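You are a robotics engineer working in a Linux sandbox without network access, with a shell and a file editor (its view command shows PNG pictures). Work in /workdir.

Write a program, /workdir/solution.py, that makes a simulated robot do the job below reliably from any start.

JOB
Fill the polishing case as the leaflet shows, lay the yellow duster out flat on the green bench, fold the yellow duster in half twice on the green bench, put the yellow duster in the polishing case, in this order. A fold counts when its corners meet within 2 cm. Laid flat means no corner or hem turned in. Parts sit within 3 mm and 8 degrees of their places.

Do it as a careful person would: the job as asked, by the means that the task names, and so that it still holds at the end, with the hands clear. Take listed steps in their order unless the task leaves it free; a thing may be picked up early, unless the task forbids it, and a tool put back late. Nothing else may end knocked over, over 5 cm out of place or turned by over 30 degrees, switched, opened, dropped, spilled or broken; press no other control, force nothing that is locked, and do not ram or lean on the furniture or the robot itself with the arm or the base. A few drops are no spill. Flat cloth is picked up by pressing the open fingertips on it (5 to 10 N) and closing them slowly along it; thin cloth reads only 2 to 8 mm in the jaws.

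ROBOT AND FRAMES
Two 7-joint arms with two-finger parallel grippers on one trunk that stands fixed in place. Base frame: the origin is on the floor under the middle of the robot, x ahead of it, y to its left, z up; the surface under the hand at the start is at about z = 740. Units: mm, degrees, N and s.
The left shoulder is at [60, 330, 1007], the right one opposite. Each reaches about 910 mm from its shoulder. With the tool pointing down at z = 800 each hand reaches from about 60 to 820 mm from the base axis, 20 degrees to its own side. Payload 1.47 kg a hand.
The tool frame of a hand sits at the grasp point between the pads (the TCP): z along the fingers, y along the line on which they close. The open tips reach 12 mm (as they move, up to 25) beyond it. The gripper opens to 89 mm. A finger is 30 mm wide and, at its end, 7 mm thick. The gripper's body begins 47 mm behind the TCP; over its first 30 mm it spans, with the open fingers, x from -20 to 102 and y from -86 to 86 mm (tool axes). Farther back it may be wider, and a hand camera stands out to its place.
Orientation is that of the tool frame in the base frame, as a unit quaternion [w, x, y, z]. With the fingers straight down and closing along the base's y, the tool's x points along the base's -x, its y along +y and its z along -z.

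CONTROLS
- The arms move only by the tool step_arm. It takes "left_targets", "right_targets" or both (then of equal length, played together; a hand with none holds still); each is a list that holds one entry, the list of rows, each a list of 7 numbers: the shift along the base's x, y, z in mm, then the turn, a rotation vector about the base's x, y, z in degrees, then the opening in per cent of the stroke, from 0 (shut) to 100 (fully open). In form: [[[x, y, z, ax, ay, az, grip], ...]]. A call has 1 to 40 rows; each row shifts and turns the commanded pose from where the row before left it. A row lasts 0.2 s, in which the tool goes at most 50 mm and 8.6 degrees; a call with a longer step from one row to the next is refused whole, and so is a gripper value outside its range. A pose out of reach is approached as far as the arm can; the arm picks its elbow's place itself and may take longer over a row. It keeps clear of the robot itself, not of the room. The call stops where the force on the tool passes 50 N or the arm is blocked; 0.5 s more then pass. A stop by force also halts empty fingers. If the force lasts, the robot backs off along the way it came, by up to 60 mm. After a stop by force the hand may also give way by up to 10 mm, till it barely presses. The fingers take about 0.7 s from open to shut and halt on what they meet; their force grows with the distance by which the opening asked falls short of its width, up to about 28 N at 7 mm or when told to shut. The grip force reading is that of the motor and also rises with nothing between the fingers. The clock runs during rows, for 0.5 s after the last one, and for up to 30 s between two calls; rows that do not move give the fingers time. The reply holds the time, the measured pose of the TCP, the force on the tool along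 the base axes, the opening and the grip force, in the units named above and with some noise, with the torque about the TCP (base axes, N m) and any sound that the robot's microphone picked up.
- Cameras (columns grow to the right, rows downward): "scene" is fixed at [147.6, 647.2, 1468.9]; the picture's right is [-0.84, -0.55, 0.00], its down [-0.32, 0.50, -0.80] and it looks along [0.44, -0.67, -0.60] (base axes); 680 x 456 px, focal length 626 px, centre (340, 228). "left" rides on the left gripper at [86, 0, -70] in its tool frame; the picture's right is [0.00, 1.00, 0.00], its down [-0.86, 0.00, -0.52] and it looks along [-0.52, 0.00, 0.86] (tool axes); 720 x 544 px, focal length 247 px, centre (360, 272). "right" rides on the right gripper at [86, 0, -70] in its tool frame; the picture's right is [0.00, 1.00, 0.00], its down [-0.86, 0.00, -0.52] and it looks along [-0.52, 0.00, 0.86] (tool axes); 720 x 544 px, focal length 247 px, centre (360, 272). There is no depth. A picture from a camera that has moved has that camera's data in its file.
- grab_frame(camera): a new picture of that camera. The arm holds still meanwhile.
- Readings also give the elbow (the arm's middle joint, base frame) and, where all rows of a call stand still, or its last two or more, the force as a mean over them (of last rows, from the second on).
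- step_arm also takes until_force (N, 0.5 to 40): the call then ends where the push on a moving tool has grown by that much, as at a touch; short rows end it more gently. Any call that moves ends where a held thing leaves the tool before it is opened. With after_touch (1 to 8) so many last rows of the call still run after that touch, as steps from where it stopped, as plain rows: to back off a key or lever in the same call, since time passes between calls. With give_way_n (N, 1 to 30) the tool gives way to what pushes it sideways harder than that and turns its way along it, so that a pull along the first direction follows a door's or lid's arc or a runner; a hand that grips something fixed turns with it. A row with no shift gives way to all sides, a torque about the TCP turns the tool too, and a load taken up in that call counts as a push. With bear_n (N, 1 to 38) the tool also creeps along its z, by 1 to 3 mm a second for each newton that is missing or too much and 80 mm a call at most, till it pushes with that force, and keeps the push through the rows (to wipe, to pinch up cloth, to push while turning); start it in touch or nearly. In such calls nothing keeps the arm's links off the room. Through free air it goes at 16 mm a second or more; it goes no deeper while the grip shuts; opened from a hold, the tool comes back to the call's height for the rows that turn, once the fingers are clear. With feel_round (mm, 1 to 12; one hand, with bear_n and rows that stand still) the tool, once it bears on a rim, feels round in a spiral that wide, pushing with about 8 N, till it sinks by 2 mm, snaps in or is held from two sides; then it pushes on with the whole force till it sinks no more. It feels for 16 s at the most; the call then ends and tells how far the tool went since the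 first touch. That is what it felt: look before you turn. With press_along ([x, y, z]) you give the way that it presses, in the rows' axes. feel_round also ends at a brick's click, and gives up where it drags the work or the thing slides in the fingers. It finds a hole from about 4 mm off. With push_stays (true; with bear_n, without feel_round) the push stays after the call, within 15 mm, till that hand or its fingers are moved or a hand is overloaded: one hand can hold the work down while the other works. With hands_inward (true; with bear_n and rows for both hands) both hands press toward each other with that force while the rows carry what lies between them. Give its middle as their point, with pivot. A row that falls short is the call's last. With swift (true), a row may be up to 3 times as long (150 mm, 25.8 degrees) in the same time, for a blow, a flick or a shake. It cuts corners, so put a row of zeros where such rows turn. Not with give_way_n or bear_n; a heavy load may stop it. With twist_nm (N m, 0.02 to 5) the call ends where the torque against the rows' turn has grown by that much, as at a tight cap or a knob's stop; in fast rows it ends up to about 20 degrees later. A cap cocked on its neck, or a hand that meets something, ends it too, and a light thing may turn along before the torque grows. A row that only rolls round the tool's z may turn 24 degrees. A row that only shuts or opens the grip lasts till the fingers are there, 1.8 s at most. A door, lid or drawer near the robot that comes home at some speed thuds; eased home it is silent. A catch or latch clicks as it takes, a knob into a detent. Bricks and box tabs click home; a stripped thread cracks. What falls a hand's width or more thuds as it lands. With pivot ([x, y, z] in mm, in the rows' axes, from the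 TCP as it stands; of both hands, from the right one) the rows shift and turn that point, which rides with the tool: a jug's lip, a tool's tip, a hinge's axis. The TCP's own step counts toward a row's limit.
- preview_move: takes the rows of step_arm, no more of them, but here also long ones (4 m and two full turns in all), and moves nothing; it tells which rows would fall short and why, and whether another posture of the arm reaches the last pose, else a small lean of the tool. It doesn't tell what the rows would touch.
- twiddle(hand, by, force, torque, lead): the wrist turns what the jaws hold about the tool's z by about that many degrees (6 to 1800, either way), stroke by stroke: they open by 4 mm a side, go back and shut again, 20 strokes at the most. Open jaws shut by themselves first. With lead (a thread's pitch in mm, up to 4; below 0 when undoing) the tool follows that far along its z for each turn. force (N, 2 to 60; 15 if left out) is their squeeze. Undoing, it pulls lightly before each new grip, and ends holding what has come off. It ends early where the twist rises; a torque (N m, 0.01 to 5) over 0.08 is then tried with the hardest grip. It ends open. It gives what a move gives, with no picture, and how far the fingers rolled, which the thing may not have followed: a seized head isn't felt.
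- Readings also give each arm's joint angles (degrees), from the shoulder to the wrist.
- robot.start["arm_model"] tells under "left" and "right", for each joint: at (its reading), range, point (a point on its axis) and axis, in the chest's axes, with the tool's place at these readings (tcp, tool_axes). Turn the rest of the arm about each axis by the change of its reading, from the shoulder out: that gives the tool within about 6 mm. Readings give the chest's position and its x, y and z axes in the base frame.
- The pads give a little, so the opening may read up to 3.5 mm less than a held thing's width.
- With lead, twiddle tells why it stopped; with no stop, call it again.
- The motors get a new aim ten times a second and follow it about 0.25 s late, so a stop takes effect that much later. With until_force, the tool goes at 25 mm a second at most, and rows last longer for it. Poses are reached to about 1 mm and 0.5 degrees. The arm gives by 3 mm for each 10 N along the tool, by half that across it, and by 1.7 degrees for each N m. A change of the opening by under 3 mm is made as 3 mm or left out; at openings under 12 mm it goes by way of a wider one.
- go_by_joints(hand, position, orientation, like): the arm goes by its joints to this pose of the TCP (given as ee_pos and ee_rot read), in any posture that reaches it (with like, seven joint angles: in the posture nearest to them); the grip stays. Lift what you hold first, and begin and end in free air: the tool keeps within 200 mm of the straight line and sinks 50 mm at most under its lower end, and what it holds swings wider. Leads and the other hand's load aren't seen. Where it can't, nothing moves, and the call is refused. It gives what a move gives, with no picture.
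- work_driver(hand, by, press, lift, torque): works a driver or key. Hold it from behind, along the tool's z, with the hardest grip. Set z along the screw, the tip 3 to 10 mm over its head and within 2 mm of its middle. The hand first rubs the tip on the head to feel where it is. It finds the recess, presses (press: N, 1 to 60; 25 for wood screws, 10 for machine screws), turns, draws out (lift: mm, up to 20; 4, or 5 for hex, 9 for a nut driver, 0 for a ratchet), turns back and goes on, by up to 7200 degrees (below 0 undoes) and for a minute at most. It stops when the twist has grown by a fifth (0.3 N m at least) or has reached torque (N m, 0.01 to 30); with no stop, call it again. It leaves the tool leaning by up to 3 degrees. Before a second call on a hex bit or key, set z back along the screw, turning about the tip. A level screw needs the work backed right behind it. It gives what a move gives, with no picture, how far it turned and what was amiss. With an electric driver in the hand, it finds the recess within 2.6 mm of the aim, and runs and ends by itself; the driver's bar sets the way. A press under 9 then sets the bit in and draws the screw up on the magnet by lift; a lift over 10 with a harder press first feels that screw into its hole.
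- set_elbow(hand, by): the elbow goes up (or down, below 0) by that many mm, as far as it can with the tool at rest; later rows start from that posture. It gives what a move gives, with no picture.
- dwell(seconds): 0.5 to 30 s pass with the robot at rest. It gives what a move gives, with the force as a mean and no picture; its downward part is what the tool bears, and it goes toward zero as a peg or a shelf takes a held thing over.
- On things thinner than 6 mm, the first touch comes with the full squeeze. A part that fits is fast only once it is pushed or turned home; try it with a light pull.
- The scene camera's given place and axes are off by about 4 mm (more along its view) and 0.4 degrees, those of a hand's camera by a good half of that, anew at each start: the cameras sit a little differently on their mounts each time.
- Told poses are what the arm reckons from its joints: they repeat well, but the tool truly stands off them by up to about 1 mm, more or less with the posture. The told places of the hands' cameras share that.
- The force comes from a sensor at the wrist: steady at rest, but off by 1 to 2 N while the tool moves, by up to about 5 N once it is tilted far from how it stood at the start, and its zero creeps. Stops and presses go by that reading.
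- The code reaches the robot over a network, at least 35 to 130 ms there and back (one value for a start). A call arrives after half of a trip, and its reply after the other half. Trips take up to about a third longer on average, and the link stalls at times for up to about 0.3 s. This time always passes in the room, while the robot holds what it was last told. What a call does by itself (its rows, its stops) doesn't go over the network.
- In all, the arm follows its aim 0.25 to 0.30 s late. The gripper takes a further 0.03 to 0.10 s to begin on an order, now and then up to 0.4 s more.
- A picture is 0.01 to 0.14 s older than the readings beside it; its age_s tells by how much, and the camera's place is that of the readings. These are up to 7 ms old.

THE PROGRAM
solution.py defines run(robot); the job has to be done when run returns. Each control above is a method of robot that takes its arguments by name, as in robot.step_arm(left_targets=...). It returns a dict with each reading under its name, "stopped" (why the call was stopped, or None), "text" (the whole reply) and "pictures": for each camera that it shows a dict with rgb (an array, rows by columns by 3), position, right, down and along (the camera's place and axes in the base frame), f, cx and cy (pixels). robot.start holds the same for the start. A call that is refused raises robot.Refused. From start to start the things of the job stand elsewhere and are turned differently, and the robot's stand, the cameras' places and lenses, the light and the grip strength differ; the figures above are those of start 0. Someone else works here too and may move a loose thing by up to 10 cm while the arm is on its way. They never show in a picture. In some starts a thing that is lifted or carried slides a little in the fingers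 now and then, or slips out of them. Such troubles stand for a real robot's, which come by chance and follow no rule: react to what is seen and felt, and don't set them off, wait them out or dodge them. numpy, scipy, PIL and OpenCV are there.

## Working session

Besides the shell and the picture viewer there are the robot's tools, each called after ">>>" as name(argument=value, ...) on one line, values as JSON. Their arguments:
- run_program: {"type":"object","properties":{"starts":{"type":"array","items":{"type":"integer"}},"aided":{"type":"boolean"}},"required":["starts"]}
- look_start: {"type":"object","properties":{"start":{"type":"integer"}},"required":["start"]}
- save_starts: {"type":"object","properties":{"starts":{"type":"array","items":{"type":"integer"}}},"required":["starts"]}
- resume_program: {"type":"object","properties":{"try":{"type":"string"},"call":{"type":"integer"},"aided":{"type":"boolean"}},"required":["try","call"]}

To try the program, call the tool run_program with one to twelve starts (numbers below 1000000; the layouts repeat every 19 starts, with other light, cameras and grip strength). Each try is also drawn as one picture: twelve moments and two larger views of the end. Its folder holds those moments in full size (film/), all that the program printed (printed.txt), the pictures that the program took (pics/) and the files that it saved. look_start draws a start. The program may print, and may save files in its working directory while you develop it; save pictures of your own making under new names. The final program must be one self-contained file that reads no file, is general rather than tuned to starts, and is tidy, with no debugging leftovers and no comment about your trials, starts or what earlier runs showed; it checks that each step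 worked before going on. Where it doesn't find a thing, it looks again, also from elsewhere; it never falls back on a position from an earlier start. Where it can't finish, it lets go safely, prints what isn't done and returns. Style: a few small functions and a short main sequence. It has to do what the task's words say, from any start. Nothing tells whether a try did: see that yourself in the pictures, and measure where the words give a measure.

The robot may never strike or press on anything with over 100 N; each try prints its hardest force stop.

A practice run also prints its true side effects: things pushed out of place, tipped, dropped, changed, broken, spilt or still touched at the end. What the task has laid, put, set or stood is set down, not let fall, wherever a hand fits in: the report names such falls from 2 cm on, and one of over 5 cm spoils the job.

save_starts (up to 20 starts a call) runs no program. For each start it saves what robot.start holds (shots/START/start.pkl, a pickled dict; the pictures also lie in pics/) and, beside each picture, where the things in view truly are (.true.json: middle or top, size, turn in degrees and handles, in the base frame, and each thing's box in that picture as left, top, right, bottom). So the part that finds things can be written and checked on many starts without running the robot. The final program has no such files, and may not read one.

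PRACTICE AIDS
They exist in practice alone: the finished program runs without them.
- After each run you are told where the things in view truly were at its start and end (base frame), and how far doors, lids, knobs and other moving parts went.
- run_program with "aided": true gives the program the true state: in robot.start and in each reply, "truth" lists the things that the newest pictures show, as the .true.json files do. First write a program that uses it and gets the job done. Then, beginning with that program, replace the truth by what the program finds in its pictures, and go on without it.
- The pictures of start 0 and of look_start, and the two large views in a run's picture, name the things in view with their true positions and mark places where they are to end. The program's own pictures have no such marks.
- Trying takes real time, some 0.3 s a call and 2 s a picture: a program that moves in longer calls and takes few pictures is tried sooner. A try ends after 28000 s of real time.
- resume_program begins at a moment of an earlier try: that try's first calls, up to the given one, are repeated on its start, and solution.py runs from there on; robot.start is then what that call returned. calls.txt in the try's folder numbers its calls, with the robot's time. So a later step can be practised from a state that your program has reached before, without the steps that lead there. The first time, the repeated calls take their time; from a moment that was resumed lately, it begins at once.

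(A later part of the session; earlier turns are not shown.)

>>> run_program(starts=[422,423,424,425,426,427,428,429,430,431])

```text
start 422: the program ran to its end; ended at 509 s after 292 calls; force stops 0; side effects: none; picture: runs/221_start422/film.png
truly, at the start (base frame, mm): white compound bar middle [398.0, -209.0, 783.0], turned -22.0 degrees; red compound bar middle [407.0, -101.0, 783.0], turned 65.0 degrees; blue compound bar middle [426.0, -266.0, 783.0], turned -4.0 degrees; hard buffing wheel middle [404.0, -334.0, 762.0], turned -163.0 degrees; yellow duster middle [707.0, 368.0, 753.0], its own corners [[590.0, 298.0, 741.0], [807.0, 291.0, 741.0], [812.0, 448.0, 741.0], [611.0, 457.0, 741.0]], 39% lying open; green bench top [745.0, -142.0, 740.0], turned -90.0 degrees; polishing case top [584.0, -168.0, 758.0], turned -90.0 degrees; polishing case middle [584.0, -215.0, 779.0], turned -90.0 degrees; polishing board middle [542.0, -215.0, 746.0], turned -90.0 degrees; polishing leaflet middle [857.0, -187.0, 873.0], turned -88.0 degrees
truly, at the end (base frame, mm): white compound bar middle [507.0, -312.0, 805.0], turned -90.0 degrees; red compound bar middle [547.0, -312.0, 805.0], turned 90.0 degrees; blue compound bar middle [587.0, -312.0, 805.0], turned -90.0 degrees; hard buffing wheel middle [645.0, -312.0, 784.0], turned -168.0 degrees; yellow duster middle [591.0, -169.0, 762.0], its own corners [[516.0, -97.0, 759.0], [526.0, -98.0, 759.0], [517.0, -106.0, 763.0], [515.0, -102.0, 763.0]], 27% lying open; green bench top [745.0, -142.0, 740.0], turned -90.0 degrees; polishing case top [583.0, -167.0, 758.0], turned -90.0 degrees; polishing case middle [583.0, -214.0, 779.0], turned -90.0 degrees

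start 423: the program ran to its end; ended at 510 s after 287 calls; force stops 0; side effects: none; picture: runs/221_start423/film.png
truly, at the start (base frame, mm): white compound bar middle [340.0, -250.0, 783.0], turned -78.0 degrees; red compound bar middle [324.0, -108.0, 783.0], turned -90.0 degrees; blue compound bar middle [334.0, -201.0, 783.0], turned -146.0 degrees; hard buffing wheel middle [298.0, -312.0, 762.0], turned 99.0 degrees; yellow duster middle [607.0, 356.0, 753.0], its own corners [[511.0, 260.0, 741.0], [724.0, 306.0, 741.0], [690.0, 459.0, 741.0], [493.0, 420.0, 741.0]], 40% lying open; green bench top [645.0, -92.0, 740.0], turned -90.0 degrees; polishing case top [484.0, -117.0, 758.0], turned -90.0 degrees; polishing case middle [484.0, -165.0, 779.0], turned -90.0 degrees; polishing board middle [442.0, -165.0, 746.0], turned -90.0 degrees; polishing leaflet middle [756.0, -65.0, 873.0], turned -88.0 degrees
truly, at the end (base frame, mm): white compound bar middle [408.0, -263.0, 805.0], turned -90.0 degrees; red compound bar middle [448.0, -263.0, 805.0], turned -90.0 degrees; blue compound bar middle [488.0, -263.0, 805.0], turned -89.0 degrees; hard buffing wheel middle [546.0, -263.0, 784.0], turned 89.0 degrees; yellow duster middle [484.0, -113.0, 761.0], its own corners [[406.0, -35.0, 759.0], [418.0, -37.0, 759.0], [424.0, -45.0, 769.0], [419.0, -40.0, 761.0]], 28% lying open; green bench top [645.0, -92.0, 740.0], turned -90.0 degrees; polishing case top [484.0, -117.0, 758.0], turned -90.0 degrees; polishing case middle [484.0, -165.0, 779.0], turned -90.0 degrees

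start 424: the program ran to its end; ended at 547 s after 319 calls; force stops 0; side effects: none; picture: runs/221_start424/film.png
truly, at the start (base frame, mm): white compound bar middle [315.0, -63.0, 783.0], turned -171.0 degrees; red compound bar middle [292.0, -115.0, 783.0], turned -5.0 degrees; blue compound bar middle [342.0, -275.0, 783.0], turned -145.0 degrees; hard buffing wheel middle [313.0, -385.0, 759.0], turned -111.0 degrees; yellow duster middle [638.0, 332.0, 753.0], its own corners [[510.0, 289.0, 741.0], [721.0, 237.0, 741.0], [758.0, 389.0, 741.0], [563.0, 440.0, 741.0]], 40% lying open; green bench top [645.0, -142.0, 740.0], turned -90.0 degrees; polishing case top [484.0, -167.0, 758.0], turned -90.0 degrees; polishing case middle [484.0, -215.0, 779.0], turned -90.0 degrees; polishing board middle [442.0, -215.0, 746.0], turned -90.0 degrees; polishing leaflet middle [763.0, -80.0, 873.0], turned -96.0 degrees
truly, at the end (base frame, mm): white compound bar middle [408.0, -312.0, 805.0], turned 90.0 degrees; red compound bar middle [448.0, -312.0, 805.0], turned -90.0 degrees; blue compound bar middle [488.0, -312.0, 805.0], turned -90.0 degrees; hard buffing wheel middle [545.0, -312.0, 784.0], turned -80.0 degrees; yellow duster middle [488.0, -164.0, 761.0], its own corners [[409.0, -92.0, 759.0], [419.0, -95.0, 759.0], [424.0, -96.0, 763.0], [417.0, -94.0, 763.0]], 27% lying open; polishing case top [484.0, -167.0, 758.0], turned -90.0 degrees; polishing case middle [484.0, -215.0, 779.0], turned -90.0 degrees; polishing board middle [442.0, -215.0, 746.0], turned -90.0 degrees; red tape gun middle [644.0, 629.0, 769.0], turned 10.0 degrees

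start 425: the program ran to its end; ended at 510 s after 292 calls; force stops 0; side effects: none; picture: runs/221_start425/film.png
truly, at the start (base frame, mm): white compound bar middle [397.0, -202.0, 783.0], turned 176.0 degrees; red compound bar middle [410.0, -279.0, 783.0], turned -64.0 degrees; blue compound bar middle [393.0, -362.0, 783.0], turned -172.0 degrees; hard buffing wheel middle [398.0, -419.0, 762.0], turned -7.0 degrees; yellow duster middle [735.0, 222.0, 753.0], its own corners [[621.0, 147.0, 741.0], [839.0, 150.0, 741.0], [836.0, 307.0, 741.0], [635.0, 307.0, 741.0]], 39% lying open; green bench top [745.0, -242.0, 740.0], turned -90.0 degrees; polishing case top [584.0, -268.0, 758.0], turned -90.0 degrees; polishing case middle [584.0, -315.0, 779.0], turned -90.0 degrees; polishing board middle [542.0, -315.0, 746.0], turned -90.0 degrees
truly, at the end (base frame, mm): white compound bar middle [508.0, -413.0, 805.0], turned 90.0 degrees; red compound bar middle [548.0, -413.0, 805.0], turned -90.0 degrees; blue compound bar middle [588.0, -413.0, 805.0], turned -90.0 degrees; hard buffing wheel middle [646.0, -413.0, 784.0], turned 14.0 degrees; yellow duster middle [589.0, -271.0, 762.0], its own corners [[515.0, -197.0, 759.0], [526.0, -199.0, 759.0], [520.0, -201.0, 763.0], [514.0, -201.0, 762.0]], 27% lying open; green bench top [745.0, -242.0, 740.0], turned -90.0 degrees; polishing case top [584.0, -268.0, 758.0], turned -90.0 degrees; polishing case middle [584.0, -315.0, 779.0], turned -90.0 degrees; polishing board middle [542.0, -315.0, 746.0], turned -90.0 degrees
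truly, parts that move: brown carton right bottom flap turns from 90 (shut) to 0 (open) degrees: -0 at the start, -0 to -0 on the way, -0 at the end; brown carton back bottom flap turns from 90 (shut) to 0 (open) degrees: 0 at the start, 0 to 0 on the way, 0 at the end; brown carton right wall turns from 90 (shut) to 0 (open) degrees: 2 at the start, 2 to 2 on the way, 2 at the end; brown carton back wall turns from 90 (shut) to 0 (open) degrees: 178 at the start, 178 to 178 on the way, 178 at the end

start 426: the program ran to its end; ended at 611 s after 342 calls; force stops 0; side effects: none; picture: runs/221_start426/film.png
truly, at the start (base frame, mm): white compound bar middle [330.0, -94.0, 771.0], turned -107.0 degrees; red compound bar middle [389.0, -179.0, 783.0], turned 99.0 degrees; blue compound bar middle [386.0, -483.0, 751.0], turned -168.0 degrees; hard buffing wheel middle [325.0, -301.0, 757.0], turned 22.0 degrees; yellow duster middle [606.0, 318.0, 753.0], its own corners [[489.0, 249.0, 741.0], [706.0, 240.0, 741.0], [712.0, 397.0, 741.0], [511.0, 408.0, 741.0]], 40% lying open; green bench top [695.0, -192.0, 740.0], turned -90.0 degrees; polishing case top [534.0, -217.0, 758.0], turned -90.0 degrees; polishing board middle [492.0, -265.0, 746.0], turned -90.0 degrees; polishing case middle [534.0, -265.0, 779.0], turned -90.0 degrees; polishing leaflet middle [809.0, -91.0, 873.0], turned -89.0 degrees
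truly, at the end (base frame, mm): white compound bar middle [468.0, -364.0, 805.0], turned -93.0 degrees; red compound bar middle [508.0, -367.0, 805.0], turned 87.0 degrees; blue compound bar middle [547.0, -369.0, 805.0], turned -93.0 degrees; hard buffing wheel middle [605.0, -373.0, 784.0], turned 52.0 degrees; yellow duster middle [554.0, -219.0, 761.0], its own corners [[481.0, -135.0, 759.0], [493.0, -137.0, 759.0], [494.0, -149.0, 764.0], [488.0, -148.0, 762.0]], 28% lying open; green bench top [695.0, -192.0, 740.0], turned -90.0 degrees; polishing case middle [549.0, -271.0, 779.0], turned -93.0 degrees; polishing board middle [507.0, -269.0, 746.0], turned -93.0 degrees; red tape gun middle [694.0, 579.0, 769.0], turned 10.0 degrees

start 427: the program ran to its end; ended at 479 s after 287 calls; force stops 0; side effects: none; picture: runs/221_start427/film.png
truly, at the start (base frame, mm): white compound bar middle [448.0, -257.0, 783.0], turned -87.0 degrees; red compound bar middle [393.0, -157.0, 783.0], turned -35.0 degrees; blue compound bar middle [405.0, -292.0, 783.0], turned -54.0 degrees; hard buffing wheel middle [395.0, -387.0, 762.0], turned -78.0 degrees; yellow duster middle [701.0, 299.0, 753.0], its own corners [[593.0, 216.0, 741.0], [810.0, 234.0, 741.0], [796.0, 390.0, 741.0], [596.0, 377.0, 741.0]], 40% lying open; green bench top [745.0, -192.0, 740.0], turned -90.0 degrees; polishing case top [584.0, -217.0, 758.0], turned -90.0 degrees; polishing case middle [584.0, -265.0, 779.0], turned -90.0 degrees; polishing board middle [542.0, -265.0, 746.0], turned -90.0 degrees
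truly, at the end (base frame, mm): white compound bar middle [508.0, -362.0, 805.0], turned -90.0 degrees; red compound bar middle [548.0, -363.0, 805.0], turned -90.0 degrees; blue compound bar middle [588.0, -362.0, 805.0], turned -90.0 degrees; hard buffing wheel middle [646.0, -362.0, 784.0], turned -70.0 degrees; yellow duster middle [590.0, -213.0, 761.0], its own corners [[514.0, -136.0, 759.0], [524.0, -142.0, 759.0], [529.0, -142.0, 764.0], [525.0, -140.0, 763.0]], 27% lying open; green bench top [745.0, -192.0, 740.0], turned -90.0 degrees; polishing case top [584.0, -217.0, 758.0], turned -90.0 degrees; polishing case middle [584.0, -265.0, 779.0], turned -90.0 degrees; polishing board middle [542.0, -265.0, 746.0], turned -90.0 degrees

start 428: the program ran to its end; ended at 574 s after 318 calls; force stops 0; side effects: none; picture: runs/221_start428/film.png
truly, at the start (base frame, mm): white compound bar middle [389.0, -192.0, 783.0], turned 29.0 degrees; red compound bar middle [354.0, -256.0, 783.0], turned 15.0 degrees; blue compound bar middle [380.0, -301.0, 783.0], turned 96.0 degrees; hard buffing wheel middle [382.0, -417.0, 762.0], turned -64.0 degrees; yellow duster middle [710.0, 309.0, 753.0], its own corners [[599.0, 231.0, 741.0], [816.0, 241.0, 741.0], [808.0, 397.0, 741.0], [607.0, 391.0, 741.0]], 39% lying open; green bench top [695.0, -192.0, 740.0], turned -90.0 degrees; polishing case top [534.0, -217.0, 758.0], turned -90.0 degrees; polishing case middle [534.0, -265.0, 779.0], turned -90.0 degrees; polishing board middle [492.0, -265.0, 746.0], turned -90.0 degrees
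truly, at the end (base frame, mm): white compound bar middle [456.0, -360.0, 805.0], turned 88.0 degrees; red compound bar middle [497.0, -361.0, 805.0], turned 89.0 degrees; blue compound bar middle [536.0, -362.0, 805.0], turned 89.0 degrees; hard buffing wheel middle [594.0, -363.0, 784.0], turned -50.0 degrees; yellow duster middle [541.0, -216.0, 764.0], its own corners [[464.0, -142.0, 759.0], [479.0, -139.0, 759.0], [477.0, -153.0, 763.0], [470.0, -152.0, 762.0]], 27% lying open; green bench top [695.0, -192.0, 740.0], turned -90.0 degrees; polishing case top [536.0, -217.0, 758.0], turned -91.0 degrees; polishing case middle [535.0, -264.0, 779.0], turned -91.0 degrees; polishing board middle [492.0, -265.0, 746.0], turned -90.0 degrees; red tape gun middle [694.0, 579.0, 769.0], turned 10.0 degrees

start 429: the program ran to its end; ended at 1192 s after 623 calls; force stops 1, the hardest at 50 N; side effects: none; picture: runs/221_start429/film.png
truly, at the start (base frame, mm): white compound bar middle [357.0, -161.0, 783.0], turned 160.0 degrees; red compound bar middle [380.0, -300.0, 783.0], turned 72.0 degrees; blue compound bar middle [348.0, -207.0, 783.0], turned 34.0 degrees; hard buffing wheel middle [377.0, -453.0, 762.0], turned 164.0 degrees; yellow duster middle [657.0, 249.0, 753.0], its own corners [[525.0, 217.0, 741.0], [731.0, 146.0, 741.0], [781.0, 294.0, 741.0], [592.0, 363.0, 741.0]], 41% lying open; green bench top [695.0, -242.0, 740.0], turned -90.0 degrees; polishing case top [534.0, -268.0, 758.0], turned -90.0 degrees; polishing case middle [534.0, -315.0, 779.0], turned -90.0 degrees; polishing board middle [492.0, -315.0, 746.0], turned -90.0 degrees
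truly, at the end (base frame, mm): white compound bar middle [458.0, -413.0, 805.0], turned 91.0 degrees; red compound bar middle [498.0, -413.0, 805.0], turned 90.0 degrees; blue compound bar middle [538.0, -413.0, 805.0], turned 90.0 degrees; hard buffing wheel middle [596.0, -413.0, 784.0], turned 179.0 degrees; yellow duster middle [433.0, 103.0, 746.0], its own corners [[348.0, -62.0, 741.0], [545.0, 26.0, 741.0], [347.0, 237.0, 741.0], [345.0, 167.0, 742.0]], 52% lying open; green bench top [695.0, -242.0, 740.0], turned -90.0 degrees; polishing case top [534.0, -268.0, 758.0], turned -90.0 degrees; polishing case middle [534.0, -315.0, 779.0], turned -90.0 degrees; polishing board middle [492.0, -315.0, 746.0], turned -90.0 degrees
Not done: fold it twice, put it in the case (the duster does not lie flat)

start 430: the program ran to its end; ended at 620 s after 359 calls; force stops 0; side effects: none; picture: runs/221_start430/film.png
truly, at the start (base frame, mm): white compound bar middle [398.0, -114.0, 783.0], turned 48.0 degrees; red compound bar middle [349.0, -118.0, 783.0], turned -7.0 degrees; blue compound bar middle [398.0, -323.0, 783.0], turned -142.0 degrees; hard buffing wheel middle [373.0, -260.0, 762.0], turned -90.0 degrees; yellow duster middle [651.0, 336.0, 753.0], its own corners [[532.0, 270.0, 741.0], [750.0, 256.0, 741.0], [759.0, 413.0, 741.0], [558.0, 428.0, 741.0]], 39% lying open; green bench top [695.0, -92.0, 740.0], turned -90.0 degrees; polishing case top [534.0, -117.0, 758.0], turned -90.0 degrees; polishing case middle [534.0, -165.0, 779.0], turned -90.0 degrees; polishing board middle [492.0, -165.0, 746.0], turned -90.0 degrees
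truly, at the end (base frame, mm): white compound bar middle [458.0, -260.0, 805.0], turned 89.0 degrees; red compound bar middle [498.0, -261.0, 805.0], turned 90.0 degrees; hard buffing wheel middle [595.0, -262.0, 784.0], turned -108.0 degrees; yellow duster middle [542.0, -112.0, 761.0], its own corners [[467.0, -37.0, 759.0], [475.0, -41.0, 759.0], [476.0, -46.0, 766.0], [471.0, -42.0, 767.0]], 27% lying open; green bench top [695.0, -92.0, 740.0], turned -90.0 degrees; polishing case top [536.0, -116.0, 758.0], turned -91.0 degrees

start 431: the program ran to its end; ended at 543 s after 316 calls; force stops 0; side effects: none; picture: runs/221_start431/film.png
truly, at the start (base frame, mm): white compound bar middle [424.0, -115.0, 783.0], turned -55.0 degrees; red compound bar middle [393.0, -183.0, 783.0], turned 14.0 degrees; blue compound bar middle [452.0, -482.0, 755.0], turned -6.0 degrees; hard buffing wheel middle [411.0, -300.0, 762.0], turned -162.0 degrees; yellow duster middle [673.0, 247.0, 753.0], its own corners [[542.0, 212.0, 741.0], [749.0, 146.0, 741.0], [796.0, 296.0, 741.0], [605.0, 359.0, 741.0]], 40% lying open; green bench top [745.0, -192.0, 740.0], turned -90.0 degrees; polishing case top [584.0, -217.0, 758.0], turned -90.0 degrees; polishing board middle [542.0, -265.0, 746.0], turned -90.0 degrees; polishing case middle [584.0, -265.0, 779.0], turned -90.0 degrees
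truly, at the end (base frame, mm): white compound bar middle [507.0, -362.0, 805.0], turned -90.0 degrees; red compound bar middle [547.0, -362.0, 805.0], turned -91.0 degrees; blue compound bar middle [587.0, -362.0, 805.0], turned -91.0 degrees; hard buffing wheel middle [645.0, -362.0, 784.0], turned -166.0 degrees; yellow duster middle [587.0, -214.0, 767.0], its own corners [[511.0, -141.0, 759.0], [529.0, -145.0, 759.0], [526.0, -142.0, 763.0], [523.0, -145.0, 761.0]], 27% lying open; green bench top [745.0, -192.0, 740.0], turned -90.0 degrees; polishing case middle [584.0, -264.0, 779.0], turned -90.0 degrees; polishing board middle [542.0, -265.0, 746.0], turned -90.0 degrees
```

```bash
cd /workdir; timeout 20 python3 - <<'E'
import cv2,glob,json,numpy as np
def L(s):
    fs=[f for f in sorted(glob.glob(f'runs/221_start{s}/pics/*.png')) if '/000_' not in f]; return fs
def T(f,t):
    im=cv2.resize(cv2.imread(f)[0:400,110:610],(300,240)); cv2.putText(im,t,(5,14),0,0.5,(0,0,255),1); return im
fs=[f for f in L(429) if 'left' in f]
r1=[T(f,'429 '+f[-12:-9]) for f in fs[3:15]]
r2=[T(L(s)[-1],str(s)) for s in (422,423,424,425,426,427,428,430,431)]+[T(L(430)[-5],'430'),T(L(423)[-3],'423'),T(fs[-1],'429 end')]
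a=r1+r2
cv2.imwrite('dev/a.png',np.vstack([np.hstack(a[i:i+6]) for i in range(0,24,6)]))
E
grep -in "stop" runs/221_start429/calls.txt | head -3
```

```text
(no output)
```

View /workdir/dev/a.png

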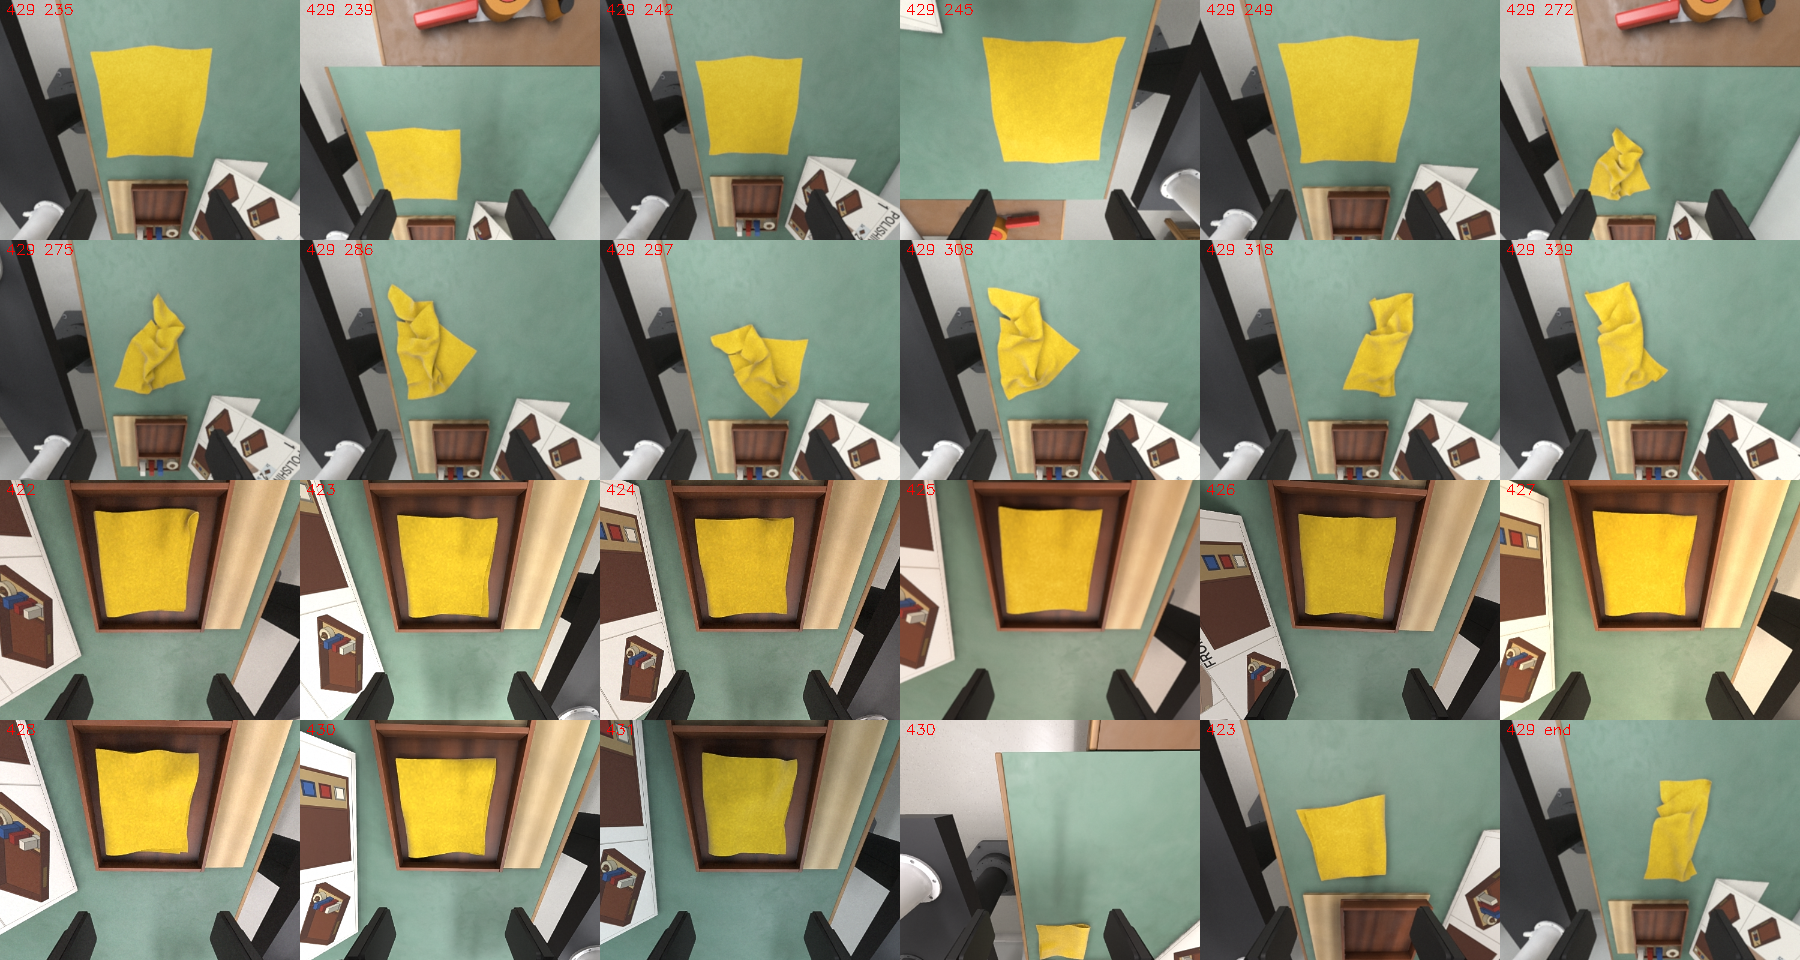

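>>> run_program(starts=[432,433])

```text
start 432: the program ran to its end; ended at 527 s after 301 calls; force stops 0; side effects: none; picture: runs/222_start432/film.png
truly, at the start (base frame, mm): white compound bar middle [328.0, -61.0, 783.0], turned 22.0 degrees; red compound bar middle [324.0, -121.0, 783.0], turned 32.0 degrees; blue compound bar middle [297.0, -252.0, 783.0], turned 106.0 degrees; hard buffing wheel middle [292.0, -330.0, 762.0], turned -29.0 degrees; yellow duster middle [605.0, 330.0, 753.0], its own corners [[510.0, 233.0, 741.0], [723.0, 283.0, 741.0], [687.0, 434.0, 741.0], [489.0, 392.0, 741.0]], 40% lying open; green bench top [645.0, -142.0, 740.0], turned -90.0 degrees; polishing case top [484.0, -167.0, 758.0], turned -90.0 degrees; polishing case middle [484.0, -215.0, 779.0], turned -90.0 degrees; polishing board middle [442.0, -215.0, 746.0], turned -90.0 degrees; polishing leaflet middle [737.0, -229.0, 873.0], turned -93.0 degrees
truly, at the end (base frame, mm): white compound bar middle [409.0, -312.0, 805.0], turned -91.0 degrees; red compound bar middle [449.0, -313.0, 805.0], turned -90.0 degrees; blue compound bar middle [489.0, -313.0, 805.0], turned 90.0 degrees; hard buffing wheel middle [546.0, -313.0, 784.0], turned -32.0 degrees; yellow duster middle [491.0, -167.0, 762.0], its own corners [[416.0, -98.0, 759.0], [428.0, -98.0, 759.0], [422.0, -97.0, 763.0], [418.0, -92.0, 763.0]], 29% lying open; green bench top [645.0, -142.0, 740.0], turned -90.0 degrees; polishing case top [485.0, -167.0, 758.0], turned -90.0 degrees; polishing case middle [485.0, -215.0, 779.0], turned -90.0 degrees; polishing board middle [442.0, -215.0, 746.0], turned -90.0 degrees; red tape gun middle [644.0, 629.0, 769.0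], turned 10.0 degrees
truly, parts that move: brown carton back bottom flap turns from 90 (shut) to 0 (open) degrees: 0 at the start, 0 to 0 on the way, 0 at the end

start 433: the program ran to its end; ended at 518 s after 324 calls; force stops 0; side effects: none; picture: runs/222_start433/film.png
truly, at the start (base frame, mm): white compound bar middle [344.0, -166.0, 783.0], turned 176.0 degrees; red compound bar middle [400.0, -218.0, 783.0], turned -103.0 degrees; blue compound bar middle [351.0, -283.0, 783.0], turned -64.0 degrees; hard buffing wheel middle [369.0, -443.0, 762.0], turned 7.0 degrees; yellow duster middle [626.0, 235.0, 753.0], its own corners [[512.0, 161.0, 741.0], [730.0, 162.0, 741.0], [729.0, 319.0, 741.0], [527.0, 321.0, 741.0]], 40% lying open; green bench top [695.0, -242.0, 740.0], turned -90.0 degrees; polishing case top [534.0, -267.0, 758.0], turned -90.0 degrees; polishing board middle [492.0, -315.0, 746.0], turned -90.0 degrees; polishing case middle [534.0, -315.0, 779.0], turned -90.0 degrees
truly, at the end (base frame, mm): white compound bar middle [459.0, -413.0, 805.0], turned 90.0 degrees; red compound bar middle [498.0, -413.0, 805.0], turned -90.0 degrees; blue compound bar middle [538.0, -413.0, 805.0], turned -90.0 degrees; hard buffing wheel middle [596.0, -413.0, 784.0], turned 25.0 degrees; yellow duster middle [540.0, -271.0, 762.0], its own corners [[465.0, -199.0, 759.0], [474.0, -202.0, 759.0], [471.0, -202.0, 763.0], [468.0, -201.0, 762.0]], 27% lying open; green bench top [695.0, -242.0, 740.0], turned -90.0 degrees; polishing case top [534.0, -267.0, 758.0], turned -90.0 degrees; polishing case middle [534.0, -315.0, 779.0], turned -90.0 degrees; polishing board middle [492.0, -315.0, 746.0],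 turned -90.0 degrees; red tape gun middle [694.0, 529.0, 769.0], turned 10.0 degrees
truly, parts that move: brown carton back bottom flap turns from 90 (shut) to 0 (open) degrees: 0 at the start, 0 to 0 on the way, 0 at the end; brown carton right wall turns from 90 (shut) to 0 (open) degrees: 2 at the start, 2 to 2 on the way, 2 at the end; brown carton back wall turns from 90 (shut) to 0 (open) degrees: 178 at the start, 178 to 178 on the way, 178 at the end
```

```bash
cd /workdir; cmp solution.py dev/final_f.py && echo same; timeout 20 python3 - <<'E'
import cv2,glob,numpy as np
def L(d): return [f for f in sorted(glob.glob(f'runs/{d}/pics/*right.png')) if '/000_' not in f]
fs=[L('221_start430')[-2]]+L('222_start432')[-2:]+L('222_start433')[-2:]
cv2.imwrite('dev/a.png',np.hstack([cv2.resize(cv2.imread(f)[0:400,110:610],(360,288)) for f in fs]))
E
```

```text
same
```

View /workdir/dev/a.png

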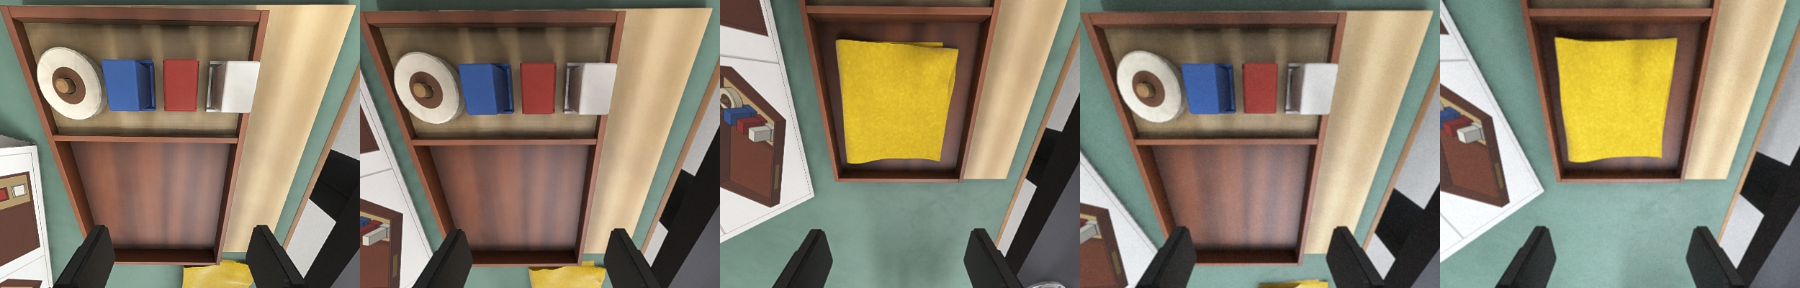

